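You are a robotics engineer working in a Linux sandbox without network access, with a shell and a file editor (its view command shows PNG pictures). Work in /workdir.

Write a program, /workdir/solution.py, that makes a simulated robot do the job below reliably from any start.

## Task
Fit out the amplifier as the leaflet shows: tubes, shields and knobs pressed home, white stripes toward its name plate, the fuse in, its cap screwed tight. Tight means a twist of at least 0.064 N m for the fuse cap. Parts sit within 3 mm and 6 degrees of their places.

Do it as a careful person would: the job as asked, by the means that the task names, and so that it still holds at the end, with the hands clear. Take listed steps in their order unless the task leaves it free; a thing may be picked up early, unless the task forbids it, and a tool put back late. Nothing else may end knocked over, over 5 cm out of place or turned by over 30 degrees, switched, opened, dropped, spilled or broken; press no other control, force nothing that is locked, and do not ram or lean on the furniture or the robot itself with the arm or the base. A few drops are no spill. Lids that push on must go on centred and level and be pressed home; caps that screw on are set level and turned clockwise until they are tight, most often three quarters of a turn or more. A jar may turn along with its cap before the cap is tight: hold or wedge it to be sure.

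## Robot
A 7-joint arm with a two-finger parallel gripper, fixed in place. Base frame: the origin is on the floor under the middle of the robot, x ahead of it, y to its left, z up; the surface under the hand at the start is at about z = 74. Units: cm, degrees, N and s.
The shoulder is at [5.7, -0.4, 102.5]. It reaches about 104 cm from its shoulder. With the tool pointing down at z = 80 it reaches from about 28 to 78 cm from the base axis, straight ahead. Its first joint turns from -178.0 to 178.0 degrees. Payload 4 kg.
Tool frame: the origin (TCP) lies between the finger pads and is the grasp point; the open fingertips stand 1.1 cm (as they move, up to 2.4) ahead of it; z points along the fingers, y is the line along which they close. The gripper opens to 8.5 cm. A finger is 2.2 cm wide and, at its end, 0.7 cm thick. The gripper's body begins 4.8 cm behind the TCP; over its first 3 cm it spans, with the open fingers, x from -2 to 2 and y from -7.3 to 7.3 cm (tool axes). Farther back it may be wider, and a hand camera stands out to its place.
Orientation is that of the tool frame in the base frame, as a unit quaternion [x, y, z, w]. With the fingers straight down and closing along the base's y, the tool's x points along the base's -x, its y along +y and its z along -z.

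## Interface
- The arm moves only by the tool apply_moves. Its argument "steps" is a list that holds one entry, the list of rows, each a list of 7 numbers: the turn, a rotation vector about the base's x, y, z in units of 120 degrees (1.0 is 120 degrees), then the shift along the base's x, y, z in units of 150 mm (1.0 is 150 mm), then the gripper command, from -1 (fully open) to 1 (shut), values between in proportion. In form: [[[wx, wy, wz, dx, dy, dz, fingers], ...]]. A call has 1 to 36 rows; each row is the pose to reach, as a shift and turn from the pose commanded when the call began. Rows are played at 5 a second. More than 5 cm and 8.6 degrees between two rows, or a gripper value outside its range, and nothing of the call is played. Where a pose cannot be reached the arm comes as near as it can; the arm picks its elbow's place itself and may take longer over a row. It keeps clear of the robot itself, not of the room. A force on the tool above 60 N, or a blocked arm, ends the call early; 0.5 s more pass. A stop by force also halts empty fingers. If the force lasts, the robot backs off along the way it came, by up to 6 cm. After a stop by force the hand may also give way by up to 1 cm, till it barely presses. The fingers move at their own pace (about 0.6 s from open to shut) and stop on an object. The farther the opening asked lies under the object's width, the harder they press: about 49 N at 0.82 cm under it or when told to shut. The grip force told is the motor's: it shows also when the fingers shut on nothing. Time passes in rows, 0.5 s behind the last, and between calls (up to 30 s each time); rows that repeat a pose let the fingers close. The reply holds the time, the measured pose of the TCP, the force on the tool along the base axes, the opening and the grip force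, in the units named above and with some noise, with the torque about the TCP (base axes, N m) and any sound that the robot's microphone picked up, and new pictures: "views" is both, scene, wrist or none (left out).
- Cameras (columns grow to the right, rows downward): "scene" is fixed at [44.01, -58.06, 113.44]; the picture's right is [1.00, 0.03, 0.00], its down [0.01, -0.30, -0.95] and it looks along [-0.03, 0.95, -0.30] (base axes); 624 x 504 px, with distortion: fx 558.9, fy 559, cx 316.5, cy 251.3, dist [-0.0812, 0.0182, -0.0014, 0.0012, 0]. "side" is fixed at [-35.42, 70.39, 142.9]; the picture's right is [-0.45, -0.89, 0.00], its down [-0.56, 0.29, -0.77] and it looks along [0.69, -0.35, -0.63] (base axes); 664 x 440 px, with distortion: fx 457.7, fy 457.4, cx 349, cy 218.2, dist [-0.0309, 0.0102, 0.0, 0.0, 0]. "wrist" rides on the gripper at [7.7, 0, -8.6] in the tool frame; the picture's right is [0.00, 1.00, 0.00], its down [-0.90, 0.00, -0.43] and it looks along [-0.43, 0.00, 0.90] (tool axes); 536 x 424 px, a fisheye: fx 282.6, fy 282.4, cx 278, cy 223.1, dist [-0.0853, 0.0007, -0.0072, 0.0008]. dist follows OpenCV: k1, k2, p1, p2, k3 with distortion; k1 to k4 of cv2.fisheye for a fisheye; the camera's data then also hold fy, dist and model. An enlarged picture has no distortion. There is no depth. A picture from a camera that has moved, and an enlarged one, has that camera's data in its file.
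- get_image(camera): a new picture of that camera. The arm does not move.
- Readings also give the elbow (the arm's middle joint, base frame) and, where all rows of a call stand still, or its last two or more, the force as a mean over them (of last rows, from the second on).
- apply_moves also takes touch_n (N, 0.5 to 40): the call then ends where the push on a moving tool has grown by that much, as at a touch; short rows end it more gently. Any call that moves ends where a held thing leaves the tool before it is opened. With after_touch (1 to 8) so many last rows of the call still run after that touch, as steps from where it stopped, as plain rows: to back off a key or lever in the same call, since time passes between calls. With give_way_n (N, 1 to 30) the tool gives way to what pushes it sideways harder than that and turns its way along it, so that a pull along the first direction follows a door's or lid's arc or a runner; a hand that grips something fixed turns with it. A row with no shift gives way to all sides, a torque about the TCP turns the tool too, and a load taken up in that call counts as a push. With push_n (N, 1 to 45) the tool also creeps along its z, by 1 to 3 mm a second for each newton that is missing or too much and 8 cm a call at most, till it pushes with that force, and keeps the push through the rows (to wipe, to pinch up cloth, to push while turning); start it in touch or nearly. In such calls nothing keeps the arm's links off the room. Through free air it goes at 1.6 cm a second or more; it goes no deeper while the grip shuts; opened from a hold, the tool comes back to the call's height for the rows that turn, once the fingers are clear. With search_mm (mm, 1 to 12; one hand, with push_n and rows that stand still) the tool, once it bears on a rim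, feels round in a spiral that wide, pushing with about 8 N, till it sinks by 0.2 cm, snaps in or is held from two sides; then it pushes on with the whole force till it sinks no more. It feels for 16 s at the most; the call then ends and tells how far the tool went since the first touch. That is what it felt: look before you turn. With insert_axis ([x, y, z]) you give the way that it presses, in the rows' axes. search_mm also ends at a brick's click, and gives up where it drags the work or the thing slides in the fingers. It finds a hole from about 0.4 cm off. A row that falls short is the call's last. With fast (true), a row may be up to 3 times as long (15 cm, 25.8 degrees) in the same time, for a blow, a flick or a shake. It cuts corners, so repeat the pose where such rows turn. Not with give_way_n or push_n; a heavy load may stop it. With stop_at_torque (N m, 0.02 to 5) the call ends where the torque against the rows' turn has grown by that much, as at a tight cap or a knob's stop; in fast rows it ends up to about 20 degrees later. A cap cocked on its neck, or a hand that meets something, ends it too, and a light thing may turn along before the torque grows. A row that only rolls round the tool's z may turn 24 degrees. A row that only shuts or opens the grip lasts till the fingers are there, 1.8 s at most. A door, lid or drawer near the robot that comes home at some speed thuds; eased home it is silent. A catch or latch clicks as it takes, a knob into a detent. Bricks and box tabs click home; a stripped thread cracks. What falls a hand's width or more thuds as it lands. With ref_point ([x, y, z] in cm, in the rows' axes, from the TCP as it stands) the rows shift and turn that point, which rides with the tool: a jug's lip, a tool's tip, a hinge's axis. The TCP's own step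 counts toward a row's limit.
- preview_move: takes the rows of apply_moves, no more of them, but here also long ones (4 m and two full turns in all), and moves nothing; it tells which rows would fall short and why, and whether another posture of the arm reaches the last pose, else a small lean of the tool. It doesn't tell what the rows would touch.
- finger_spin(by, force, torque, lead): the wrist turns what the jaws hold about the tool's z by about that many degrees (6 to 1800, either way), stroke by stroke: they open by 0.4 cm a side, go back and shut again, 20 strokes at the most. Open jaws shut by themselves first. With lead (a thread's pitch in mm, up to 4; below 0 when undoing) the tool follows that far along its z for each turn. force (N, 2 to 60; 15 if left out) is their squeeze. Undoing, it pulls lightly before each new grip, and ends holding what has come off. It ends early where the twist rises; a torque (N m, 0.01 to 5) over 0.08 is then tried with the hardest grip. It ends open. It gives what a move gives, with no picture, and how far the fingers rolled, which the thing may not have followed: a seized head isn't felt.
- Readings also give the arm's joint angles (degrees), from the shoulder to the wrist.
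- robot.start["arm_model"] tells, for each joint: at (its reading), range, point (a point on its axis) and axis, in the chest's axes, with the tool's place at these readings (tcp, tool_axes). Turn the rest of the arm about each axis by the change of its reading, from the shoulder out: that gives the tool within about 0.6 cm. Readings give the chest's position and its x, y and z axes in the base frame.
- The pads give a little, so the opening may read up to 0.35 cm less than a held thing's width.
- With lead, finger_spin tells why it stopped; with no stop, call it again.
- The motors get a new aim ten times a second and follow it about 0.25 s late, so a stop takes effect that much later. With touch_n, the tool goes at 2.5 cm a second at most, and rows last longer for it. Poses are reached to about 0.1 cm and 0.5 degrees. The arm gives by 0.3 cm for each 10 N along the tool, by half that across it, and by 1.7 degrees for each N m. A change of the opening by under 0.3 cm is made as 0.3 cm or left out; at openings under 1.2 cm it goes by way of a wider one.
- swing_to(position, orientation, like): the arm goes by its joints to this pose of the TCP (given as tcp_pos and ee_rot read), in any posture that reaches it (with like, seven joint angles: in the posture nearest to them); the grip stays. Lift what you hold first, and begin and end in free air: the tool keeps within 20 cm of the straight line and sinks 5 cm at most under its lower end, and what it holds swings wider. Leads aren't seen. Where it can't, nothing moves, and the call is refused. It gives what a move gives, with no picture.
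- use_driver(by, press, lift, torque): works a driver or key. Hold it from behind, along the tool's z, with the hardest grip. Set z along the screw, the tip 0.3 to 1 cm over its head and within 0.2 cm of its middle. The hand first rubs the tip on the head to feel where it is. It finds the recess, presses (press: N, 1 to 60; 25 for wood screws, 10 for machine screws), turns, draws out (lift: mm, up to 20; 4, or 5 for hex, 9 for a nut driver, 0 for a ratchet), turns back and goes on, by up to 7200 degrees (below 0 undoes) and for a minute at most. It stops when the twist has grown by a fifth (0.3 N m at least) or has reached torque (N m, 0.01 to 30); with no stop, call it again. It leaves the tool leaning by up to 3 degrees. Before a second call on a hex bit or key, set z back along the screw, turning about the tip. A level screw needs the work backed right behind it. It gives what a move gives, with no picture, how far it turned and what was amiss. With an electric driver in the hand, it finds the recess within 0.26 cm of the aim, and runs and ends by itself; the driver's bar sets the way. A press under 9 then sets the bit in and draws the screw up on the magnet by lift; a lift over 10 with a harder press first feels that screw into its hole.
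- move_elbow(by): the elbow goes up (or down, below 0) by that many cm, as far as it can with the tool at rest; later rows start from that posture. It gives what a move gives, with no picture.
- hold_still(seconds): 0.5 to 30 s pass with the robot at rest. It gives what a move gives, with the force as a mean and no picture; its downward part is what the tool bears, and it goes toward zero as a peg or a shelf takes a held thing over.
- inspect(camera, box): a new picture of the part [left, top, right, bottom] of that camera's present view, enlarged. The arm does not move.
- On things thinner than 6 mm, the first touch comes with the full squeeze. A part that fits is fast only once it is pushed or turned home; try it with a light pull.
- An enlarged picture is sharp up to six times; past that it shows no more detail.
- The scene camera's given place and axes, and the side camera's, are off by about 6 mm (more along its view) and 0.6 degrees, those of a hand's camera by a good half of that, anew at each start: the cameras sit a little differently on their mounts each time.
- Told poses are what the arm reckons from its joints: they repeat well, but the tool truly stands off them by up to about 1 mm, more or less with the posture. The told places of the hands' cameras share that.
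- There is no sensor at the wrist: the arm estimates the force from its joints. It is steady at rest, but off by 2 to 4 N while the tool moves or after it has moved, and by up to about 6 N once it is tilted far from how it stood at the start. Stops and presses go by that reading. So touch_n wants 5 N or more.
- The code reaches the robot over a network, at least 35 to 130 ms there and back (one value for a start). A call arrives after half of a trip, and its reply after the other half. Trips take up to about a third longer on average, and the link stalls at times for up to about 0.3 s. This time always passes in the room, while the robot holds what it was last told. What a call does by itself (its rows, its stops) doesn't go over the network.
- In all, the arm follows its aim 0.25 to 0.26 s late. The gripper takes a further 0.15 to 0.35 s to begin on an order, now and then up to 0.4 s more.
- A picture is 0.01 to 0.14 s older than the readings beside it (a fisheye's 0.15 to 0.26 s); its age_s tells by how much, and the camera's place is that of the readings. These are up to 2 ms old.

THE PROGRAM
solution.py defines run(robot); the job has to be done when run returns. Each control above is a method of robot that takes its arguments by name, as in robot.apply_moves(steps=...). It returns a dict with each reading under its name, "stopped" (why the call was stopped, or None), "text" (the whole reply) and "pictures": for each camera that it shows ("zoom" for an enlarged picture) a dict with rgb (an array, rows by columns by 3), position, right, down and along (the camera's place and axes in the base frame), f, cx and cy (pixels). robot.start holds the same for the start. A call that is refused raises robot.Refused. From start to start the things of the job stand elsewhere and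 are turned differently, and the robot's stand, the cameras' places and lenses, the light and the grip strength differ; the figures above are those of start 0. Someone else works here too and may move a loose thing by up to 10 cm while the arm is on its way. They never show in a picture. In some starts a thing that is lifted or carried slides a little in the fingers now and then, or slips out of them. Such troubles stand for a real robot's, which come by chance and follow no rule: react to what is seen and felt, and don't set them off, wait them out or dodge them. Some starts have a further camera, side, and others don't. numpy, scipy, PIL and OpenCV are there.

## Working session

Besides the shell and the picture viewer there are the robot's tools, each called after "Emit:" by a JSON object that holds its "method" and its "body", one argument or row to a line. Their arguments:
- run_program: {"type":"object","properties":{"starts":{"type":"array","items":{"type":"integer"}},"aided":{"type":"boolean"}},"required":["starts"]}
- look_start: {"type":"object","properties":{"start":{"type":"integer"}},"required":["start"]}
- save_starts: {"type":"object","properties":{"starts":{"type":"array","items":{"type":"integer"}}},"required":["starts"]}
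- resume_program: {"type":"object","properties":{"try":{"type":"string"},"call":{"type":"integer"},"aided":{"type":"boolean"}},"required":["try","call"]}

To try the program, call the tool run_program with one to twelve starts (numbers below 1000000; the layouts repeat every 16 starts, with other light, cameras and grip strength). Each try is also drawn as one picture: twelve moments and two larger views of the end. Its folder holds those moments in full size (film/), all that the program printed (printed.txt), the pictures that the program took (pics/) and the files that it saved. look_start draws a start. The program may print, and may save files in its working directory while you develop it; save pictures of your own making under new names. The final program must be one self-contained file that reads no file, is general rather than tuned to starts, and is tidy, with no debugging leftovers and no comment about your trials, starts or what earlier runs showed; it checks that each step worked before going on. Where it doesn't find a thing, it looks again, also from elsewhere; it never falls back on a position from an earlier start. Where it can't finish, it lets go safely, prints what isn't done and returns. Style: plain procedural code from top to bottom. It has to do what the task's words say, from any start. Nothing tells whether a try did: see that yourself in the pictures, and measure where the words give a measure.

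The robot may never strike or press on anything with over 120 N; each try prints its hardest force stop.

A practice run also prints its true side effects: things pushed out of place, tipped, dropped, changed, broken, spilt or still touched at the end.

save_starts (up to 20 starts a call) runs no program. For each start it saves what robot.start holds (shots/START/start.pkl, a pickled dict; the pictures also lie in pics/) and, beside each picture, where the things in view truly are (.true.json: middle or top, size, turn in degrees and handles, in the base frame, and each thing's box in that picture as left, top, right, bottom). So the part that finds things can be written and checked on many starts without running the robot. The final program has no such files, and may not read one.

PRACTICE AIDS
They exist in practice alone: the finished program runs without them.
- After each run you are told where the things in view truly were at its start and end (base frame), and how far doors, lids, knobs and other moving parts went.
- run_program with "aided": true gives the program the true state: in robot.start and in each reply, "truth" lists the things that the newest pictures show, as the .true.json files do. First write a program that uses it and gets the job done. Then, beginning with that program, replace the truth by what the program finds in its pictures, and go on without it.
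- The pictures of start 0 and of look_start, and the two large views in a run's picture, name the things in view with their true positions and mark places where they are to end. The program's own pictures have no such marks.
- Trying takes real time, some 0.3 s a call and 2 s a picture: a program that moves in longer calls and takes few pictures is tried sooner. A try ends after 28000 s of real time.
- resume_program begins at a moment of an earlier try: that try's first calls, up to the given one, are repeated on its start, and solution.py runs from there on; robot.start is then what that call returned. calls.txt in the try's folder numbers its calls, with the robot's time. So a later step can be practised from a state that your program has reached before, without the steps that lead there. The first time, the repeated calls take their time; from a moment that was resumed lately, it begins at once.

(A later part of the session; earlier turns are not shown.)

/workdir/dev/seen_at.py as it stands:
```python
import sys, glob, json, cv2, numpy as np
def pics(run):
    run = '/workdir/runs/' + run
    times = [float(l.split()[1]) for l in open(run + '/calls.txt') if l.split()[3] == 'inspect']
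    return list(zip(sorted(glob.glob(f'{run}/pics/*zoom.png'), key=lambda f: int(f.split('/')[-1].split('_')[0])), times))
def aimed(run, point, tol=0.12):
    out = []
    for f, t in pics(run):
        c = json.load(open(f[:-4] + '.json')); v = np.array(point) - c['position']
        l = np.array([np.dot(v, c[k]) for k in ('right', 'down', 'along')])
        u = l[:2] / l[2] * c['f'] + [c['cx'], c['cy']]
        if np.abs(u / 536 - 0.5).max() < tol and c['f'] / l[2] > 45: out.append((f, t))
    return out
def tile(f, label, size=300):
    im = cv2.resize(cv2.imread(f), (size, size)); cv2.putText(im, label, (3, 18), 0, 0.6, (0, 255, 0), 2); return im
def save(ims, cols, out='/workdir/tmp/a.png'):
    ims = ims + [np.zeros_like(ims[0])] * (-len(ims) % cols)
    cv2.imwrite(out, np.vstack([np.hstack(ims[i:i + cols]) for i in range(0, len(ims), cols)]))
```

Emit:
{"method": "run_program", "body": {
  "starts": [324,325,326,327,328,329,330,331,332,333,334,335],
  "aided": false
}}

```text
start 324: the program ran to its end; ended at 1501 s after 794 calls; force stops 0; side effects: none; picture: runs/053_start324/film.png
truly, at the start (base frame, cm): glass fuse middle [47.0, 15.2, 76.8], turned -45.0 degrees; rectifier tube middle [4.4, 76.5, 75.6], turned 121.0 degrees; black power tube middle [-9.5, 69.2, 75.6], turned 138.0 degrees; black power tube middle [13.1, 70.4, 80.6], turned -45.0 degrees; small glass tube middle [7.4, 54.8, 78.7], turned -45.0 degrees; tube shield middle [45.7, 22.7, 76.6], turned -44.0 degrees; small glass tube middle [12.7, 60.1, 78.7], turned -45.0 degrees; tube shield middle [36.8, 16.6, 76.6], turned 14.0 degrees; small glass tube middle [18.0, 65.4, 78.7], turned -45.0 degrees; tube shield middle [42.4, 58.0, 75.4], turned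 -108.0 degrees; control knob middle [28.8, 20.9, 75.1], turned 112.0 degrees; control knob middle [47.4, 47.5, 74.9], turned -157.0 degrees; fuse cap middle [53.4, 23.1, 76.3], turned 9.0 degrees
truly, at the end (base frame, cm): rectifier tube middle [30.3, 50.4, 84.5], turned -44.0 degrees; black power tube middle [37.6, 43.0, 85.4], turned -41.0 degrees; black power tube middle [33.9, 46.7, 85.4], turned -42.0 degrees; small glass tube middle [28.8, 41.5, 83.2], turned 0.0 degrees; tube shield middle [32.7, 37.7, 83.4], turned -167.0 degrees; small glass tube middle [24.9, 45.4, 83.2], turned -135.0 degrees; tube shield middle [24.9, 45.4, 83.4], turned 30.0 degrees; small glass tube middle [32.7, 37.7, 83.2], turned 0.0 degrees; tube shield middle [28.8, 41.5, 83.4], turned -28.0 degrees; control knob middle [34.5, 28.2, 81.4], turned -45.0 degrees; control knob middle [29.9, 32.8, 81.4], turned -41.0 degrees; fuse cap middle [17.7, 48.1, 82.3], turned 20.0 degrees; amplifier chassis middle [30.1, 42.8, 81.2], turned -45.0 degrees; amplifier board middle [30.1, 42.8, 75.3], turned -45.0 degrees
The amplifier is fitted out.

start 325: the program ran to its end; ended at 1577 s after 804 calls; force stops 0; side effects: none; picture: runs/053_start325/film.png
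truly, at the start (base frame, cm): glass fuse middle [44.0, -22.5, 76.8], turned -90.0 degrees; rectifier tube middle [58.2, 49.6, 75.6], turned 89.0 degrees; black power tube middle [37.8, 25.6, 76.8], turned -164.0 degrees; black power tube middle [59.0, 40.5, 80.6], turned -90.0 degrees; small glass tube middle [44.0, 33.5, 78.7], turned -90.0 degrees; tube shield middle [51.3, -16.5, 76.6], turned -54.0 degrees; small glass tube middle [51.5, 33.5, 78.7], turned -90.0 degrees; tube shield middle [38.3, -15.2, 76.6], turned 121.0 degrees; small glass tube middle [59.0, 33.5, 78.7], turned -90.0 degrees; tube shield middle [64.1, -12.3, 76.6], turned 21.0 degrees; control knob middle [42.0, -29.7, 75.1], turned -8.0 degrees; control knob middle [64.1, -22.0, 76.1], turned 10.0 degrees; fuse cap middle [39.5, -22.6, 76.3], turned -123.0 degrees; amplifier chassis middle [51.5, 9.0, 81.2], turned -90.0 degrees; amplifier board middle [51.5, 9.0, 75.3], turned -90.0 degrees
truly, at the end (base frame, cm): rectifier tube middle [57.0, 14.2, 84.5], turned -90.0 degrees; black power tube middle [57.0, 3.8, 85.4], turned -90.0 degrees; black power tube middle [57.0, 9.0, 85.4], turned -89.0 degrees; small glass tube middle [49.7, 9.0, 83.2], turned -45.0 degrees; tube shield middle [49.7, 9.0, 83.4], turned 150.0 degrees; small glass tube middle [49.7, 14.5, 83.2], turned -180.0 degrees; tube shield middle [49.7, 14.5, 83.4], turned 0.0 degrees; small glass tube middle [49.7, 3.5, 83.2], turned 135.0 degrees; tube shield middle [49.7, 3.5, 83.4], turned 60.0 degrees; control knob middle [44.4, -4.5, 81.4], turned -90.0 degrees; control knob middle [44.3, 2.0, 81.4], turned -90.0 degrees; fuse cap middle [46.5, 21.5, 82.3], turned 89.0 degrees; amplifier chassis middle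 [51.5, 9.0, 81.2], turned -90.0 degrees; amplifier board middle [51.5, 9.0, 75.3], turned -90.0 degrees; amplifier leaflet middle [81.6, 7.5, 87.3], turned -97.0 degrees
Setback: the knob does not show under the hand.
Setback: the knob is not where it was.
The amplifier is fitted out.

start 326: the program ran to its end; ended at 1448 s after 738 calls; force stops 0; side effects: none; picture: runs/053_start326/film.png
truly, at the start (base frame, cm): glass fuse middle [34.0, -32.5, 76.8], turned -90.0 degrees; rectifier tube middle [46.2, 44.6, 75.6], turned -93.0 degrees; black power tube middle [27.8, 19.4, 76.8], turned 88.0 degrees; black power tube middle [49.0, 30.5, 80.6], turned -90.0 degrees; small glass tube middle [34.0, 23.5, 78.7], turned -90.0 degrees; tube shield middle [30.8, -21.5, 76.6], turned 141.0 degrees; small glass tube middle [41.5, 23.5, 78.7], turned -90.0 degrees; tube shield middle [27.8, -34.2, 76.6], turned 132.0 degrees; small glass tube middle [49.0, 23.5, 78.7], turned -90.0 degrees; tube shield middle [58.4, -28.8, 75.4], turned -33.0 degrees; control knob middle [45.0, -36.6, 76.1], turned 127.0 degrees; control knob middle [57.0, -20.5, 74.9], turned -96.0 degrees; fuse cap middle [44.3, -21.0, 76.3], turned 15.0 degrees; amplifier chassis middle [41.5, -1.0, 81.2], turned -90.0 degrees; amplifier board middle [41.5, -1.0, 75.3], turned -90.0 degrees; amplifier leaflet middle [72.6, 2.2, 87.3], turned -84.0 degrees
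truly, at the end (base frame, cm): rectifier tube middle [47.0, 4.2, 84.5], turned -91.0 degrees; black power tube middle [47.0, -6.2, 85.4], turned -89.0 degrees; black power tube middle [47.0, -1.0, 85.4], turned -89.0 degrees; small glass tube middle [39.7, -1.0, 83.2], turned 135.0 degrees; tube shield middle [39.7, 4.5, 83.4], turned 3.0 degrees; small glass tube middle [39.7, 4.5, 83.2], turned -180.0 degrees; tube shield middle [39.7, -1.0, 83.4], turned 30.0 degrees; small glass tube middle [39.7, -6.5, 83.2], turned 135.0 degrees; tube shield middle [39.7, -6.5, 83.4], turned -119.0 degrees; control knob middle [34.3, -14.5, 81.4], turned -90.0 degrees; control knob middle [34.3, -8.0, 81.4], turned -90.0 degrees; fuse cap middle [36.5, 11.5, 82.3], turned 137.0 degrees; amplifier chassis middle [41.5, -1.0, 81.2], turned -90.0 degrees; amplifier board middle [41.5, -1.0, 75.3], turned -90.0 degrees
The amplifier is fitted out.

start 327: the program ran to its end; ended at 1426 s after 757 calls; force stops 0; side effects: none; picture: runs/053_start327/film.png
truly, at the start (base frame, cm): glass fuse middle [4.6, -57.6, 76.8], turned -135.0 degrees; rectifier tube middle [65.9, -19.3, 75.6], turned -159.0 degrees; black power tube middle [57.9, 4.3, 75.6], turned -123.0 degrees; black power tube middle [59.8, -23.7, 80.6], turned -135.0 degrees; small glass tube middle [44.2, -18.0, 78.7], turned -135.0 degrees; tube shield middle [13.6, -39.7, 76.6], turned -24.0 degrees; small glass tube middle [49.5, -23.3, 78.7], turned -135.0 degrees; tube shield middle [14.4, -54.4, 76.6], turned 102.0 degrees; small glass tube middle [54.8, -28.6, 78.7], turned -135.0 degrees; tube shield middle [33.4, -59.1, 76.6], turned 27.0 degrees; control knob middle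 [1.4, -53.2, 76.1], turned 38.0 degrees; control knob middle [22.4, -76.3, 74.9], turned -114.0 degrees; fuse cap middle [2.1, -46.1, 75.5], turned 139.0 degrees; amplifier chassis middle [32.2, -40.7, 81.2], turned -135.0 degrees
truly, at the end (base frame, cm): rectifier tube middle [39.8, -40.9, 84.5], turned -137.0 degrees; black power tube middle [32.4, -48.3, 85.4], turned -135.0 degrees; black power tube middle [36.1, -44.6, 85.4], turned -134.0 degrees; small glass tube middle [34.8, -35.5, 83.2], turned 135.0 degrees; tube shield middle [34.8, -35.5, 83.4], turned -46.0 degrees; small glass tube middle [30.9, -39.4, 83.2], turned 90.0 degrees; tube shield middle [30.9, -39.4, 83.4], turned 168.0 degrees; small glass tube middle [27.0, -43.3, 83.2], turned 90.0 degrees; tube shield middle [27.0, -43.3, 83.4], turned -136.0 degrees; control knob middle [22.2, -40.6, 81.4], turned -135.0 degrees; control knob middle [17.6, -45.2, 81.4], turned -135.0 degrees; fuse cap middle [37.5, -28.3, 82.3], turned -27.0 degrees; amplifier chassis middle [32.2, -40.7, 81.2], turned -135.0 degrees; amplifier board middle [32.2, -40.7, 75.3], turned -135.0 degrees
Setback: the shield is not where it was.
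The amplifier is fitted out.

start 328: the program ran to its end; ended at 1693 s after 890 calls; force stops 0; side effects: none; picture: runs/053_start328/film.png
truly, at the start (base frame, cm): rectifier tube middle [5.3, 74.4, 75.6], turned 14.0 degrees; black power tube middle [-0.4, 53.8, 76.8], turned 37.0 degrees; black power tube middle [13.1, 70.4, 80.6], turned -45.0 degrees; small glass tube middle [7.4, 54.8, 78.7], turned -45.0 degrees; tube shield middle [33.9, 19.8, 76.6], turned -29.0 degrees; small glass tube middle [12.7, 60.1, 78.7], turned -45.0 degrees; tube shield middle [38.6, 17.8, 76.6], turned -137.0 degrees; small glass tube middle [18.0, 65.4, 78.7], turned -45.0 degrees; tube shield middle [41.0, 59.9, 75.4], turned 107.0 degrees; control knob middle [47.3, 10.4, 76.1], turned 60.0 degrees; control knob middle [58.2, 31.6, 76.1], turned -19.0 degrees; fuse cap middle [39.6, 8.2, 75.1], turned -140.0 degrees; amplifier chassis middle [30.0, 42.8, 81.2], turned -45.0 degrees; amplifier board middle [30.0, 42.8, 75.3], turned -45.0 degrees
truly, at the end (base frame, cm): rectifier tube middle [30.3, 50.4, 84.5], turned -44.0 degrees; black power tube middle [37.6, 43.1, 85.4], turned -43.0 degrees; black power tube middle [33.9, 46.7, 85.4], turned -46.0 degrees; small glass tube middle [28.8, 41.6, 83.2], turned 0.0 degrees; tube shield middle [28.8, 41.6, 83.4], turned -118.0 degrees; small glass tube middle [24.9, 45.4, 83.2], turned -135.0 degrees; tube shield middle [24.9, 45.4, 83.4], turned -138.0 degrees; small glass tube middle [32.7, 37.7, 83.2], turned 0.0 degrees; tube shield middle [32.7, 37.7, 83.4], turned -164.0 degrees; control knob middle [29.9, 32.8, 81.4], turned -45.0 degrees; control knob middle [34.5, 28.2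, 81.4], turned -45.0 degrees; fuse cap middle [17.7, 48.1, 82.3], turned 23.0 degrees; amplifier chassis middle [30.1, 42.8, 81.2], turned -45.0 degrees; amplifier board middle [30.1, 42.8, 75.3], turned -45.0 degrees
Setback: the power tube's stripe does not face the name plate.
Setback: the shield did not get down to its place.
The amplifier is fitted out.

start 329: the program ran to its end; ended at 1640 s after 870 calls; force stops 0; side effects: none; picture: runs/053_start329/film.png
truly, at the start (base frame, cm): glass fuse middle [39.0, -32.5, 76.8], turned -90.0 degrees; rectifier tube middle [53.1, 38.2, 75.6], turned -86.0 degrees; black power tube middle [33.6, 24.7, 76.8], turned -177.0 degrees; black power tube middle [54.0, 30.5, 80.6], turned -90.0 degrees; small glass tube middle [39.0, 23.5, 78.7], turned -90.0 degrees; tube shield middle [33.0, 3.8, 76.6], turned -18.0 degrees; small glass tube middle [46.5, 23.5, 78.7], turned -90.0 degrees; tube shield middle [36.9, -22.4, 76.6], turned -168.0 degrees; small glass tube middle [54.0, 23.5, 78.7], turned -90.0 degrees; tube shield middle [64.5, -10.1, 75.4], turned -126.0 degrees; control knob middle [43.8, -31.5, 76.1], turned -134.0 degrees; control knob middle [54.1, -28.8, 76.1], turned 104.0 degrees; fuse cap middle [29.7, -30.9, 75.5], turned 178.0 degrees; amplifier chassis middle [46.5, -1.0, 81.2], turned -90.0 degrees; amplifier board middle [46.5, -1.0, 75.3], turned -90.0 degrees; amplifier leaflet middle [77.7, 1.0, 87.3], turned -90.0 degrees
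truly, at the end (base frame, cm): rectifier tube middle [52.0, 4.2, 84.5], turned -90.0 degrees; black power tube middle [52.0, -6.2, 85.4], turned -88.0 degrees; black power tube middle [52.0, -1.0, 85.4], turned -90.0 degrees; small glass tube middle [44.7, 4.5, 83.2], turned -180.0 degrees; tube shield middle [44.7, 4.5, 83.4], turned -4.0 degrees; small glass tube middle [44.7, -1.0, 83.2], turned 135.0 degrees; tube shield middle [44.7, -1.0, 83.4], turned 2.0 degrees; small glass tube middle [44.7, -6.5, 83.2], turned 135.0 degrees; tube shield middle [44.7, -6.5, 83.4], turned 0.0 degrees; control knob middle [39.3, -14.5, 81.4], turned -90.0 degrees; control knob middle [39.3, -8.0, 81.4], turned -90.0 degrees; fuse cap middle [41.5, 11.5, 82.3], turned 122.0 degrees; amplifier chassis middle [46.5, -1.0, 81.2], turned -90.0 degrees; amplifier board middle [46.5, -1.0, 75.3], turned -90.0 degrees; amplifier leaflet middle [77.7, 1.0, 87.3], turned -90.0 degrees
Setback: the power tube slipped out of the fingers.
Setback: the shield slipped out of the fingers.
The amplifier is fitted out.

start 330: the program ran to its end; ended at 1622 s after 850 calls; force stops 0; side effects: none; picture: runs/053_start330/film.png
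truly, at the start (base frame, cm): rectifier tube middle [17.1, 71.4, 75.6], turned -4.0 degrees; black power tube middle [18.3, 45.5, 76.8], turned 137.0 degrees; black power tube middle [23.7, 66.8, 80.6], turned -45.0 degrees; small glass tube middle [18.0, 51.3, 78.7], turned -45.0 degrees; tube shield middle [63.2, 6.4, 76.0], turned -157.0 degrees; small glass tube middle [23.3, 56.6, 78.7], turned -45.0 degrees; tube shield middle [66.5, 15.4, 76.6], turned 95.0 degrees; small glass tube middle [28.6, 61.9, 78.7], turned -45.0 degrees; tube shield middle [50.9, 54.0, 75.4], turned -95.0 degrees; control knob middle [60.2, 13.4, 76.1], turned -138.0 degrees; control knob middle [58.7, 39.3, 76.1], turned -50.0 degrees; fuse cap middle [47.4, 15.9, 76.4], turned 131.0 degrees
truly, at the end (base frame, cm): rectifier tube middle [40.9, 46.8, 84.5], turned -43.0 degrees; black power tube middle [48.2, 39.5, 85.4], turned -46.0 degrees; black power tube middle [44.5, 43.2, 85.4], turned -44.0 degrees; small glass tube middle [39.4, 38.0, 83.2], turned 180.0 degrees; tube shield middle [43.3, 34.1, 83.4], turned -168.0 degrees; small glass tube middle [35.5, 41.9, 83.2], turned -135.0 degrees; tube shield middle [39.4, 38.0, 83.4], turned -15.0 degrees; small glass tube middle [43.3, 34.1, 83.2], turned -180.0 degrees; tube shield middle [35.5, 41.9, 83.4], turned -121.0 degrees; control knob middle [45.1, 24.6, 81.4], turned -45.0 degrees; control knob middle [40.5, 29.2, 81.4], turned -45.0 degrees; fuse cap middle [28.3, 44.6, 82.3], turned 122.0 degrees; amplifier chassis middle [40.7, 39.3, 81.2], turned -45.0 degrees; amplifier board middle [40.7, 39.3, 75.3], turned -45.0 degrees
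The amplifier is fitted out.

start 331: the program ran to its end; ended at 1636 s after 849 calls; force stops 0; side effects: none; picture: runs/053_start331/film.png
truly, at the start (base frame, cm): glass fuse middle [39.0, -27.5, 76.8], turned -90.0 degrees; rectifier tube middle [46.7, 43.8, 75.6], turned -74.0 degrees; black power tube middle [33.0, 30.8, 76.8], turned 0.0 degrees; black power tube middle [54.0, 35.5, 80.6], turned -90.0 degrees; small glass tube middle [39.0, 28.5, 78.7], turned -90.0 degrees; tube shield middle [32.7, -12.7, 76.6], turned 146.0 degrees; small glass tube middle [46.5, 28.5, 78.7], turned -90.0 degrees; tube shield middle [48.0, -22.1, 76.6], turned -62.0 degrees; small glass tube middle [54.0, 28.5, 78.7], turned -90.0 degrees; tube shield middle [55.7, -17.0, 76.6], turned 153.0 degrees; control knob middle [38.0, -31.4, 76.1], turned -100.0 degrees; control knob middle [65.5, -20.5, 74.9], turned -73.0 degrees; fuse cap middle [48.9, -31.7, 76.3], turned -81.0 degrees; orange t-shirt middle [65.6, -48.5, 77.6], its own corners (two of the hem, then the upper outer ends) [[66.0, -56.4, 74.5], [65.2, -49.2, 74.5], [75.4, -43.6, 74.5], [57.9, -54.0, 74.5]], the middle of its top edge [67.8, -40.1, 74.9], 20% lying open; shirt basket middle [66.5, -48.8, 78.5], turned 0.0 degrees
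truly, at the end (base frame, cm): rectifier tube middle [52.0, 9.2, 84.5], turned -90.0 degrees; black power tube middle [52.0, -1.2, 85.4], turned -90.0 degrees; black power tube middle [52.0, 4.0, 85.4], turned -90.0 degrees; small glass tube middle [44.7, 4.0, 83.2], turned -45.0 degrees; tube shield middle [44.7, 9.5, 83.4], turned 0.0 degrees; small glass tube middle [44.7, 9.5, 83.2], turned 180.0 degrees; tube shield middle [44.7, -1.5, 83.4], turned -29.0 degrees; small glass tube middle [44.7, -1.5, 83.2], turned 135.0 degrees; tube shield middle [44.7, 4.0, 83.4], turned 26.0 degrees; control knob middle [39.3, -9.5, 81.4], turned -90.0 degrees; control knob middle [39.3, -3.0, 81.4], turned -90.0 degrees; fuse cap middle [41.5, 16.5, 82.3], turned -54.0 degrees; amplifier chassis middle [46.5, 4.0, 81.2], turned -90.0 degrees; amplifier board middle [46.5, 4.0, 75.3], turned -90.0 degrees
Setback: the power tube is not where it was.
The amplifier is fitted out.

start 332: the program ran to its end; ended at 1528 s after 767 calls; force stops 0; side effects: none; picture: runs/053_start332/film.png
truly, at the start (base frame, cm): glass fuse middle [39.0, -22.5, 76.8], turned -90.0 degrees; rectifier tube middle [49.6, 48.4, 75.6], turned 60.0 degrees; black power tube middle [33.1, 36.9, 76.8], turned 11.0 degrees; black power tube middle [54.0, 40.5, 80.6], turned -90.0 degrees; small glass tube middle [39.0, 33.5, 78.7], turned -90.0 degrees; tube shield middle [33.4, -16.7, 76.6], turned 177.0 degrees; small glass tube middle [46.5, 33.5, 78.7], turned -90.0 degrees; tube shield middle [44.4, -23.4, 76.6], turned -19.0 degrees; small glass tube middle [54.0, 33.5, 78.7], turned -90.0 degrees; tube shield middle [64.1, -16.4, 75.4], turned 2.0 degrees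; control knob middle [41.0, -16.6, 76.1], turned 175.0 degrees; control knob middle [62.6, 5.4, 74.9], turned -101.0 degrees; fuse cap middle [33.5, -25.6, 76.3], turned -29.0 degrees; amplifier chassis middle [46.5, 9.0, 81.2], turned -90.0 degrees
truly, at the end (base frame, cm): rectifier tube middle [52.0, 14.2, 84.5], turned -90.0 degrees; black power tube middle [52.0, 3.8, 85.4], turned -90.0 degrees; black power tube middle [52.0, 9.0, 85.4], turned -90.0 degrees; small glass tube middle [44.7, 9.0, 83.2], turned -45.0 degrees; tube shield middle [44.7, 14.5, 83.4], turned 0.0 degrees; small glass tube middle [44.7, 14.5, 83.2], turned -180.0 degrees; tube shield middle [44.7, 9.0, 83.4], turned 149.0 degrees; small glass tube middle [44.7, 3.5, 83.2], turned -45.0 degrees; tube shield middle [44.7, 3.5, 83.4], turned 45.0 degrees; control knob middle [39.4, -4.5, 81.4], turned -90.0 degrees; control knob middle [39.3, 2.0, 81.4], turned -90.0 degrees; fuse cap middle [41.5, 21.5, 82.3], turned 150.0 degrees; amplifier chassis middle [46.5, 9.0, 81.2], turned -90.0 degrees; amplifier board middle [46.5, 9.0, 75.3], turned -90.0 degrees
The amplifier is fitted out.

start 333: the program ran to its end; ended at 1778 s after 944 calls; force stops 0; side effects: none; picture: runs/053_start333/film.png
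truly, at the start (base frame, cm): rectifier tube middle [18.6, 71.4, 75.6], turned 141.0 degrees; black power tube middle [10.3, 50.6, 76.8], turned -134.0 degrees; black power tube middle [23.7, 66.8, 80.6], turned -45.0 degrees; small glass tube middle [18.0, 51.3, 78.7], turned -45.0 degrees; tube shield middle [38.5, 22.8, 76.6], turned 83.0 degrees; small glass tube middle [23.3, 56.6, 78.7], turned -45.0 degrees; tube shield middle [31.3, 30.5, 76.6], turned 45.0 degrees; small glass tube middle [28.6, 61.9, 78.7], turned -45.0 degrees; tube shield middle [61.5, 45.1, 75.4], turned -134.0 degrees; control knob middle [49.1, 18.2, 76.1], turned 69.0 degrees; control knob middle [54.0, 47.8, 75.5], turned 44.0 degrees; fuse cap middle [67.4, -2.5, 75.2], turned 136.0 degrees; amplifier chassis middle [40.7, 39.2, 81.2], turned -45.0 degrees; amplifier board middle [40.7, 39.2, 75.3], turned -45.0 degrees
truly, at the end (base frame, cm): rectifier tube middle [40.9, 46.8, 84.5], turned -48.0 degrees; black power tube middle [48.3, 39.5, 85.4], turned -45.0 degrees; black power tube middle [44.6, 43.2, 85.4], turned -45.0 degrees; small glass tube middle [39.4, 38.0, 83.2], turned -180.0 degrees; tube shield middle [39.4, 38.0, 83.4], turned 105.0 degrees; small glass tube middle [35.5, 41.9, 83.2], turned -135.0 degrees; tube shield middle [35.5, 41.9, 83.4], turned 58.0 degrees; small glass tube middle [43.3, 34.1, 83.2], turned 180.0 degrees; tube shield middle [43.3, 34.1, 83.4], turned -63.0 degrees; control knob middle [40.6, 29.2, 81.4], turned -45.0 degrees; control knob middle [45.1, 24.6, 81.4], turned -45.0 degrees; fuse cap middle [28.3, 44.6, 82.3], turned -11.0 degrees; amplifier chassis middle [40.7, 39.3, 81.2], turned -45.0 degrees; amplifier board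 middle [40.7, 39.3, 75.3], turned -45.0 degrees
Setback: the knob slipped out of the fingers.
The amplifier is fitted out.

start 334: the program ran to its end; ended at 1572 s after 836 calls; force stops 0; side effects: none; picture: runs/053_start334/film.png
truly, at the start (base frame, cm): glass fuse middle [54.1, 15.2, 76.8], turned -45.0 degrees; rectifier tube middle [11.6, 80.5, 75.6], turned 157.0 degrees; black power tube middle [-4.8, 65.9, 75.6], turned -28.0 degrees; black power tube middle [20.2, 70.4, 80.6], turned -45.0 degrees; small glass tube middle [14.5, 54.8, 78.7], turned -45.0 degrees; tube shield middle [52.9, 10.3, 76.6], turned 25.0 degrees; small glass tube middle [19.8, 60.1, 78.7], turned -45.0 degrees; tube shield middle [56.7, 25.7, 76.6], turned 57.0 degrees; small glass tube middle [25.1, 65.4, 78.7], turned -45.0 degrees; tube shield middle [65.3, 33.2, 76.6], turned 22.0 degrees; control knob middle [36.3, 24.7, 76.1], turned -142.0 degrees; control knob middle [59.2, 40.2, 76.1], turned -30.0 degrees; fuse cap middle [48.0, 25.1, 76.3], turned -84.0 degrees
truly, at the end (base frame, cm): rectifier tube middle [37.4, 50.4, 84.5], turned -44.0 degrees; black power tube middle [44.7, 43.0, 85.4], turned -46.0 degrees; black power tube middle [41.0, 46.7, 85.4], turned -48.0 degrees; small glass tube middle [35.9, 41.5, 83.2], turned 0.0 degrees; tube shield middle [35.9, 41.5, 83.4], turned -162.0 degrees; small glass tube middle [32.0, 45.4, 83.2], turned -135.0 degrees; tube shield middle [32.0, 45.4, 83.4], turned 76.0 degrees; small glass tube middle [39.8, 37.7, 83.2], turned -180.0 degrees; tube shield middle [39.8, 37.7, 83.4], turned 11.0 degrees; control knob middle [37.0, 32.8, 81.4], turned -45.0 degrees; control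 knob middle [41.6, 28.2, 81.4], turned -44.0 degrees; fuse cap middle [24.8, 48.1, 82.3], turned 158.0 degrees; amplifier chassis middle [37.2, 42.8, 81.2], turned -45.0 degrees; amplifier board middle [37.1, 42.8, 75.3], turned -45.0 degrees
Setback: the shield is not where it was.
The amplifier is fitted out.

start 335: the program ran to its end; ended at 1553 s after 827 calls; force stops 0; side effects: none; picture: runs/053_start335/film.png
truly, at the start (base frame, cm): glass fuse middle [47.0, 15.2, 76.8], turned -45.0 degrees; rectifier tube middle [7.1, 77.6, 75.6], turned 111.0 degrees; black power tube middle [-5.6, 57.1, 76.5], turned 158.0 degrees; black power tube middle [13.1, 70.4, 80.6], turned -45.0 degrees; small glass tube middle [7.4, 54.8, 78.7], turned -45.0 degrees; tube shield middle [32.9, 21.0, 76.6], turned 101.0 degrees; small glass tube middle [12.7, 60.1, 78.7], turned -45.0 degrees; tube shield middle [36.9, 14.7, 76.4], turned -87.0 degrees; small glass tube middle [18.0, 65.4, 78.7], turned -45.0 degrees; tube shield middle [54.4, 32.9, 76.6], turned -143.0 degrees; control knob middle [42.8, 19.0, 76.1], turned -61.0 degrees; control knob middle [62.6, 36.0, 74.9], turned -121.0 degrees; fuse cap middle [48.8, 7.9, 75.5], turned -35.0 degrees; amplifier chassis middle [30.0, 42.8, 81.2], turned -45.0 degrees; amplifier board middle [30.0, 42.8, 75.3], turned -45.0 degrees
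truly, at the end (base frame, cm): rectifier tube middle [30.3, 50.4, 84.5], turned -44.0 degrees; black power tube middle [37.6, 43.0, 85.4], turned -45.0 degrees; black power tube middle [33.9, 46.7, 85.4], turned -44.0 degrees; small glass tube middle [28.8, 41.5, 83.2], turned 0.0 degrees; tube shield middle [24.9, 45.4, 83.4], turned -165.0 degrees; small glass tube middle [24.9, 45.4, 83.2], turned -135.0 degrees; tube shield middle [28.8, 41.5, 83.4], turned 79.0 degrees; small glass tube middle [32.7, 37.7, 83.2], turned 0.0 degrees; tube shield middle [32.7, 37.7, 83.4], turned 132.0 degrees; control knob middle [29.9, 32.8, 81.4], turned -45.0 degrees; control knob middle [34.5, 28.2, 81.4], turned -45.0 degrees; fuse cap middle [17.7, 48.1, 82.3], turned 142.0 degrees; amplifier chassis middle [30.0, 42.8, 81.2], turned -45.0 degrees; amplifier board middle [30.0, 42.8, 75.3], turned -45.0 degrees
The amplifier is fitted out.
```

```bash
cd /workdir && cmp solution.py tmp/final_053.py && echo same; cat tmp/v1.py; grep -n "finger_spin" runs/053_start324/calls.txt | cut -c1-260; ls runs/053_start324
```

```text
same
exec(open('/workdir/dev/seen_at.py').read())
caps = {218: (28.3, 44.6), 219: (41.5, 16.5), 220: (41.5, 21.5), 221: (28.3, 44.6), 222: (24.8, 48.1), 223: (17.7, 48.1), 226: (17.7, 48.1), 228: (17.7, 48.1), 229: (46.5, 21.5), 244: (17.7, 48.1)}
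ims = []
for s, xy in caps.items():
    run = f'032_start{s}'
    spins = [float(l.split()[1]) for l in open(f'/workdir/runs/{run}/calls.txt') if l.split()[3] == 'finger_spin']
    f, t = [p for p in aimed(run, [*xy, 81.8]) if p[1] < spins[0]][-1]
    ims.append(tile(f, f'{s} fuse {t}')); print(s, spins)
for f, t in aimed('032_start222', [35.9, 41.6, 83.2])[:2]: ims.append(tile(f, f'222 mid {t}'))
save(ims, 4)
ims = [tile(f, f'226 {t}', 260) for f, t in pics('032_start226')[-18:]]
save(ims, 6, '/workdir/tmp/b.png')
649:649 1201.0 s finger_spin
650:650 1236.8 s finger_spin
651:651 1248.2 s finger_spin
calls.txt
film
film.png
pics
printed.txt
solution.py
```

```bash
cd /workdir && cat > tmp/v2.py <<'EOF'
exec(open('/workdir/dev/seen_at.py').read())
caps = {324: (17.7, 48.1), 325: (46.5, 21.5), 326: (36.5, 11.5), 327: (37.5, -28.3), 328: (17.7, 48.1), 329: (41.5, 11.5),
        330: (28.3, 44.6), 331: (41.5, 16.5), 332: (41.5, 21.5), 333: (28.3, 44.6), 334: (24.8, 48.1), 335: (17.7, 48.1)}
ims = []
for s, xy in caps.items():
    run = f'053_start{s}'
    spins = [float(l.split()[1]) for l in open(f'/workdir/runs/{run}/calls.txt') if l.split()[3] == 'finger_spin']
    f, t = [p for p in aimed(run, [*xy, 81.8]) if p[1] < spins[0]][-1]
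    ims.append(tile(f, f'{s} fuse {t}')); print(s, spins, open(f'/workdir/runs/{run}/printed.txt').read().split('\n')[-2:])
save(ims, 4)
EOF
python3 tmp/v2.py
```

```text
324 [1201.0, 1236.8, 1248.2] ['The amplifier is fitted out.', '']Traceback (most recent call last):
  File "/workdir/tmp/v2.py", line 8, in <module>
    f, t = [p for p in aimed(run, [*xy, 81.8]) if p[1] < spins[0]][-1]
           ~~~~~~~~~~~~~~~~~~~~~~~~~~~~~~~~~~~~~~~~~~~~~~~~~~~~~~~^^^^
IndexError: list index out of range
```

View /workdir/tmp/a.png

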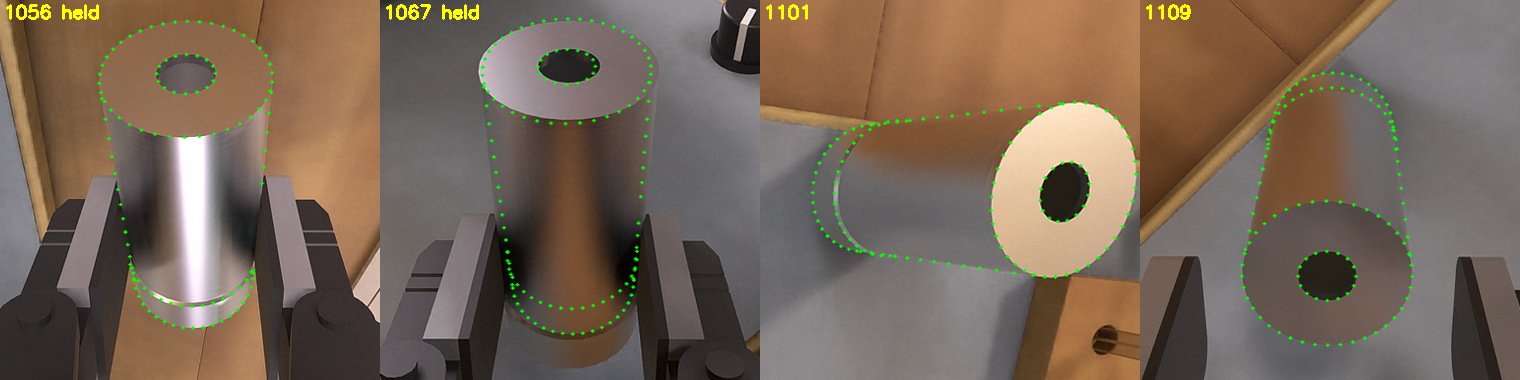

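View /workdir/runs/053_start324/film.png

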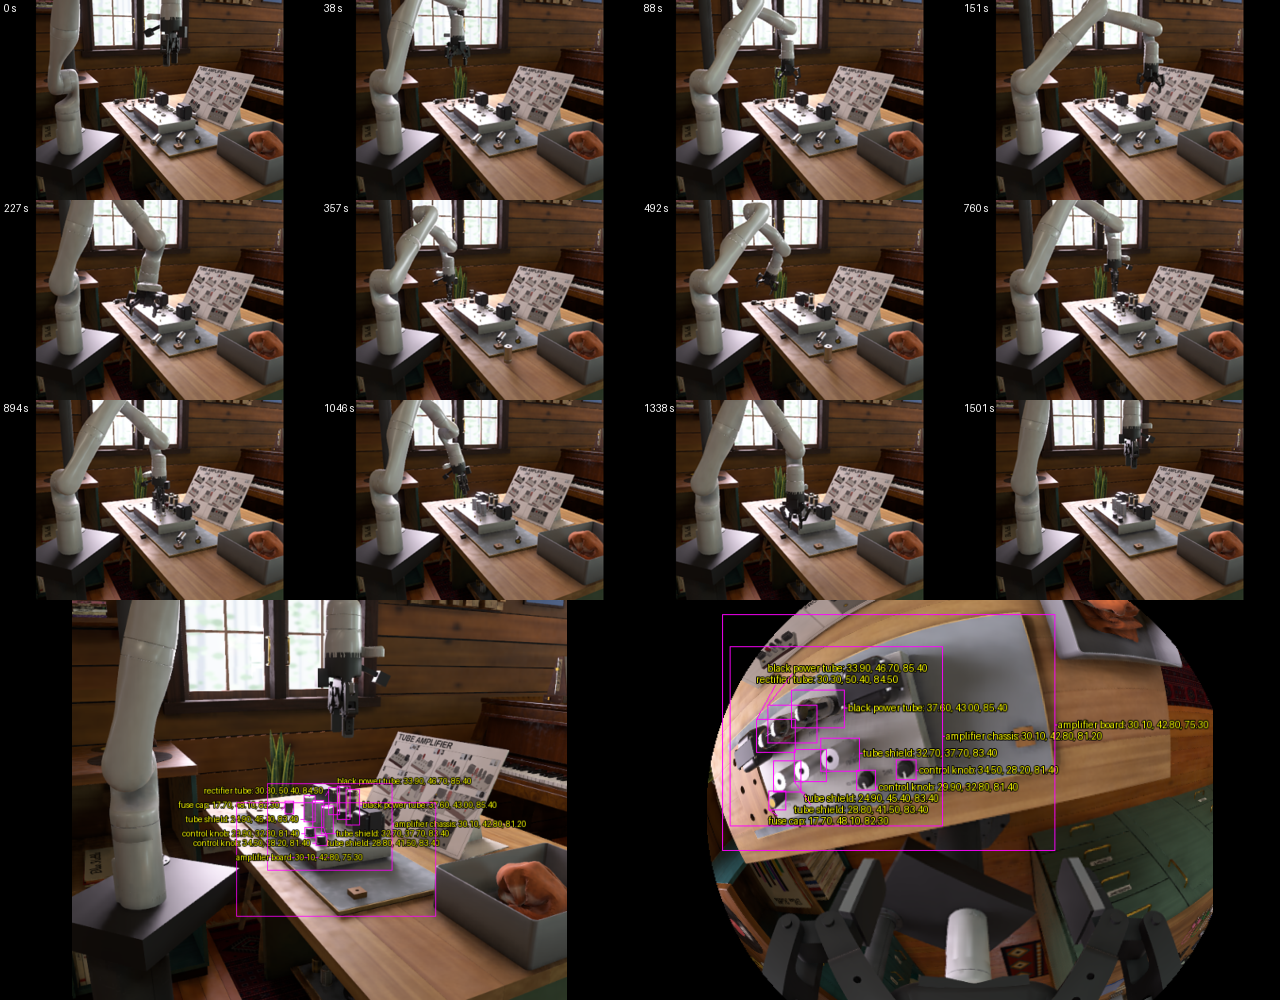

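```bash
cd /workdir && cat tmp/v2.py && ls runs | tail -15 && cmp solution.py tmp/final_053.py && echo same && ls runs/053_start325 && head -80 runs/053_start325/calls.txt
```

```text
exec(open('/workdir/dev/seen_at.py').read())
caps = {324: (17.7, 48.1), 325: (46.5, 21.5), 326: (36.5, 11.5), 327: (37.5, -28.3), 328: (17.7, 48.1), 329: (41.5, 11.5),
        330: (28.3, 44.6), 331: (41.5, 16.5), 332: (41.5, 21.5), 333: (28.3, 44.6), 334: (24.8, 48.1), 335: (17.7, 48.1)}
ims = []
for s, xy in caps.items():
    run = f'053_start{s}'
    spins = [float(l.split()[1]) for l in open(f'/workdir/runs/{run}/calls.txt') if l.split()[3] == 'finger_spin']
    f, t = [p for p in aimed(run, [*xy, 81.8]) if p[1] < spins[0]][-1]
    ims.append(tile(f, f'{s} fuse {t}')); print(s, spins, open(f'/workdir/runs/{run}/printed.txt').read().split('\n')[-2:])
save(ims, 4)
052_start321
052_start322
052_start323
053_start324
053_start325
053_start326
053_start327
053_start328
053_start329
053_start330
053_start331
053_start332
053_start333
053_start334
053_start335
same
calls.txt
film
film.png
pics
printed.txt
solution.py
1 5.5 s apply_moves
2 6.7 s hold_still
3 6.7 s inspect
4 11.7 s swing_to
5 12.8 s hold_still
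6 12.9 s inspect
7 15.8 s swing_to
8 17.0 s hold_still
9 17.1 s inspect
10 22.4 s swing_to
11 23.6 s hold_still
12 23.7 s inspect
13 25.7 s apply_moves
14 26.9 s hold_still
15 26.9 s inspect
16 28.9 s apply_moves
17 30.1 s hold_still
18 30.2 s inspect
19 33.6 s swing_to
20 34.8 s hold_still
21 34.9 s inspect
22 37.2 s apply_moves
23 38.4 s hold_still
24 38.5 s inspect
25 41.2 s apply_moves
26 42.4 s hold_still
27 42.5 s inspect
28 45.3 s swing_to
29 46.5 s hold_still
30 46.6 s inspect
31 48.5 s apply_moves
32 49.7 s hold_still
33 49.8 s inspect
34 52.8 s swing_to
35 54.0 s hold_still
36 54.1 s inspect
37 57.0 s apply_moves
38 58.2 s hold_still
39 58.3 s inspect
40 60.3 s apply_moves
41 61.5 s hold_still
42 61.6 s inspect
43 63.6 s apply_moves
44 64.8 s hold_still
45 64.9 s inspect
46 66.9 s apply_moves
47 68.1 s hold_still
48 68.2 s inspect
49 71.9 s swing_to
50 73.1 s hold_still
51 73.2 s inspect
52 75.1 s apply_moves
53 76.3 s hold_still
54 76.4 s inspect
55 81.5 s swing_to
56 82.7 s hold_still
57 82.8 s inspect
58 87.9 s swing_to
59 89.1 s hold_still
60 89.2 s inspect
61 91.0 s apply_moves
62 92.2 s hold_still
63 92.3 s inspect
64 94.4 s apply_moves
65 95.6 s hold_still
66 95.7 s inspect
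67 97.7 s apply_moves
68 98.8 s hold_still
69 98.9 s inspect
70 102.5 s swing_to
71 103.7 s hold_still
72 103.8 s inspect
73 105.6 s apply_moves
74 106.8 s hold_still
75 106.9 s inspect
76 111.1 s swing_to
77 112.3 s hold_still
78 112.4 s inspect
79 115.0 s apply_moves
80 116.2 s hold_still
```

```bash
cd /workdir && cat dev/seen_at.py && cat runs/053_start325/printed.txt && grep -n finger_spin runs/053_start325/calls.txt; grep -n "^def " solution.py
```

```text
import sys, glob, json, cv2, numpy as np
def pics(run):
    run = '/workdir/runs/' + run
    times = [float(l.split()[1]) for l in open(run + '/calls.txt') if l.split()[3] == 'inspect']
    return list(zip(sorted(glob.glob(f'{run}/pics/*zoom.png'), key=lambda f: int(f.split('/')[-1].split('_')[0])), times))
def aimed(run, point, tol=0.12):
    out = []
    for f, t in pics(run):
        c = json.load(open(f[:-4] + '.json')); v = np.array(point) - c['position']
        l = np.array([np.dot(v, c[k]) for k in ('right', 'down', 'along')])
        u = l[:2] / l[2] * c['f'] + [c['cx'], c['cy']]
        if np.abs(u / 536 - 0.5).max() < tol and c['f'] / l[2] > 45: out.append((f, t))
    return out
def tile(f, label, size=300):
    im = cv2.resize(cv2.imread(f), (size, size)); cv2.putText(im, label, (3, 18), 0, 0.6, (0, 255, 0), 2); return im
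def save(ims, cols, out='/workdir/tmp/a.png'):
    ims = ims + [np.zeros_like(ims[0])] * (-len(ims) % cols)
    cv2.imwrite(out, np.vstack([np.hstack(ims[i:i + cols]) for i in range(0, len(ims), cols)]))
Setback: the knob does not show under the hand.
Setback: the knob is not where it was.
The amplifier is fitted out.
630:630 1238.7 s finger_spin
631:631 1263.0 s finger_spin
632:632 1274.7 s finger_spin
26:def unit(v):
31:def pose(rotation=np.eye(3), position=(0, 0, 0)):
39:def shift(vector):
43:def turn(axis, degrees=1.0):
49:def inverse(frame):
54:def place(frame, points):
62:def twist(step):
67:def turn_between(first, second):
73:def angle(first, second):
77:def bearing(vector):
81:def wrapped(degrees):
85:def ring(degrees):
91:def grid(*ranges):
96:def distance(first, second):
100:def between(first, second, step=3.0, step_degrees=6.0):
118:def arm_chain(job, joints):
130:def solve_joints(job, targets, joints):
146:def postures(job, targets):
181:def round_shape(hull, rims, sides=None, opaque=None, paint=(), stripe=None, lie=90, sure=SURE_MATCH, **more):
194:def stripe_along(corners, width):
202:def big_tube(length, upper_disc, shoulder, crown, colour):
271:def box(frame, *spans):
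277:def drum(frame, radius, heights):
281:def hull_drums(shape, frame):
285:def fixed_things(job):
295:def obstacles(job, without=()):
305:def clearance(things, points, margins=0.0, cap=3.0):
324:def ray_spans(things, starts, rays, shrink=0.0):
341:def out_of_sight(things, points, eye):
349:def surface_height(job, points):
358:def fingertip_reach(opening):
363:def hand_boxes(opening, tool=np.eye(4)):
376:def fingertips(opening):
382:def hand_points(opening):
396:def hull_points(shape):
403:def hand_clearance(job, tools, opening, things):
414:def tool_pose(job):
419:def attempt(job):
429:def lose(job, part, point, message):
437:def note(job, reading, aim=None):
450:def rest(job):
457:def play(job, poses, opening=None, **options):
472:def glide(job, *targets, step=3.5, **options):
479:def set_fingers(job, opening):
484:def push(job, force, rows, **options):
490:def swing(job, target, joints, splits=3):
505:def raised(job, tool, joints, height):
513:def plan_way(job, target, joints):
545:def aloft(job, heading):
550:def climb(job):
558:def failed_before(job, tools):
565:def travel(job, target, detour=True):
594:def told_pose(job, picture):
603:def read_picture(job, picture):
618:def camera_pose(job, shot):
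622:def shot_tool(shot):
627:def project(shot, points):
636:def sample(image, pixels):
645:def in_picture(shot, pixels, border=3):
649:def snap(job, point, size):
662:def view_candidates(job, point, reach):
676:def look_at(job, point, size, reach, wanted=EZ, earlier=(), without=(), eagerness=1.0):
701:def self_hidden(shape, points, eye):
713:def round_outline(shape, eye, spacing):
738:def polygon_outline(corners, spacing):
748:def in_view(job, shot, points, screens, border=3):
759:def drawn(shot, points, directions):
766:def edge_match(shot, pixels, normals, blur=0):
774:def nearest_edges(shot, pixels, normals, width):
789:def fit_outline(shots, outline, placing, spread, reaches, first=0.0):
825:def best_slide(shot, outline, frame, span):
838:def outline_matches(shots, outline, frames):
848:def visible_outline(job, edges, screens):
857:def in_cameras(job, shots, frame):
863:def socket_edges(eye):
870:def guess_amplifier(job, shot):
893:def fit_amplifier(job, shots, frame, reaches):
905:def spot_amplifier(job, shot, reaches):
911:def calibrate(job, shots):
935:def wide_views(job):
945:def find_amplifier(job):
971:def align_amplifier(job, shots):
985:def find_polygon(job, shots, corners, xs, ys, headings):
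1012:def middle(shape, frame):
1016:def tilt(frame):
1020:def end_for_end(shape, frame):
1024:def laid_flat(job, shape, frame):
1033:def colour_map(shot, colour):
1048:def painted_spots(shape, eye):
1059:def part_outline(job, shape, screens):
1063:def part_match(job, shots, shape, frame, screens):
1075:def fit_part(job, shots, shape, frame, screens, reaches, spread=(0.5, 0.5, 0.5, 10, 10, 10), axes=np.eye(4)):
1088:def refit(job, shot, shape, frames, screens, spread, axes=np.eye(4), margin=0.2):
1107:def is_stubby(shape):
1111:def resting_turns(shape):
1119:def rough_matches(views, shape, frame, middles):
1135:def rough_poses(job, shots, shape, point, span, things):
1156:def overlap(shape, frame, things):
1162:def borne_up(job, shape, frame):
1169:def ranked(found):
1174:def sightings(job, shots, kinds, point, span, without=()):
1191:def oddness(job, shot, spots, things):
1201:def odd_places(job, shots, low, high, highest):
1223:def in_hole(job, shape, hole):
1227:def standing_sightings(job, shots, kinds, point=None):
1249:def missing_kinds(job):
1257:def loose_parts(job, kind):
1261:def known_parts(job):
1265:def accept(job, found):
1276:def survey(job, low, high):
1287:def unexplained(job, spot):
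1291:def close_looks(job, spot, sides):
1298:def check_holes(job, shots, low, high):
1309:def is_short(part):
1313:def identify_parts(job, shots, low, high, highest):
1341:def take_stock(job):
1366:def scan(job, low, high):
1371:def comb(job):
1384:def search(job):
1403:def stripe_contrast(job, shot, shape, frame, screens):
1419:def find_stripe(job, shots, part, screens):
1432:def spun_to_stripe(job, shot, shape, frame):
1445:def stood_straight(job, shot, shape, frame):
1456:def side_grips(shape, pitches, pitch_cost=0.0):
1478:def pinch_grips(shape, pitches, heights):
1486:def lies_thin(part):
1490:def end_grips(shape):
1498:def pose_costs(job, tools, width, opening, things, care):
1516:def moves(job, part, grips, goals, spin_cost):
1542:def free_poses(job, part, stances, count):
1570:def stands(job, part):
1580:def beds(job, part):
1587:def any_spin(spins):
1591:def stripe_in_line(spins):
1595:def stripe_to_front(spins):
1599:def moves_home(job, part, home):
1608:def moves_upright(job, part, home):
1618:def moves_to_bed(job, part):
1631:def plan_move(job, part, home=None):
1652:def picture_size(shape):
1656:def look_at_part(job, part, side, earlier=()):
1661:def stripe_side(part, heading=0):
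1666:def locate(job, part):
1701:def over(part, tool, opening):
1708:def unscrew(job):
1718:def take(job, part, move):
1753:def fit_held(job, shot, shape, in_hand):
1766:def measure_held(job):
1778:def holding_at(job, goal, height=0.0):
1783:def height_over(job, goal):
1787:def straighten(job, goal):
1797:def bring_down(job, goal, depth):
1820:def let_go(job, opening):
1828:def put_down(job, goal, opening):
1841:def relocate(job, part):
1851:def set_straight_down(job):
1857:def set_aside(job):
1868:def recover(job):
1877:def tidy_up(job):
1887:def press_home(job, move):
1909:def screw_tight(job, move):
1924:def check_place(job, part, home):
1944:def install(job, move, spot, home):
1964:def make_room(job, part):
1972:def teeters(job, part):
1980:def secure_edges(job):
1993:def advance(job, part, spot, home):
2009:def fit_out(job, kind, spot):
2031:def start_job(robot):
2044:def withdraw(job):
2054:def run(robot):
```

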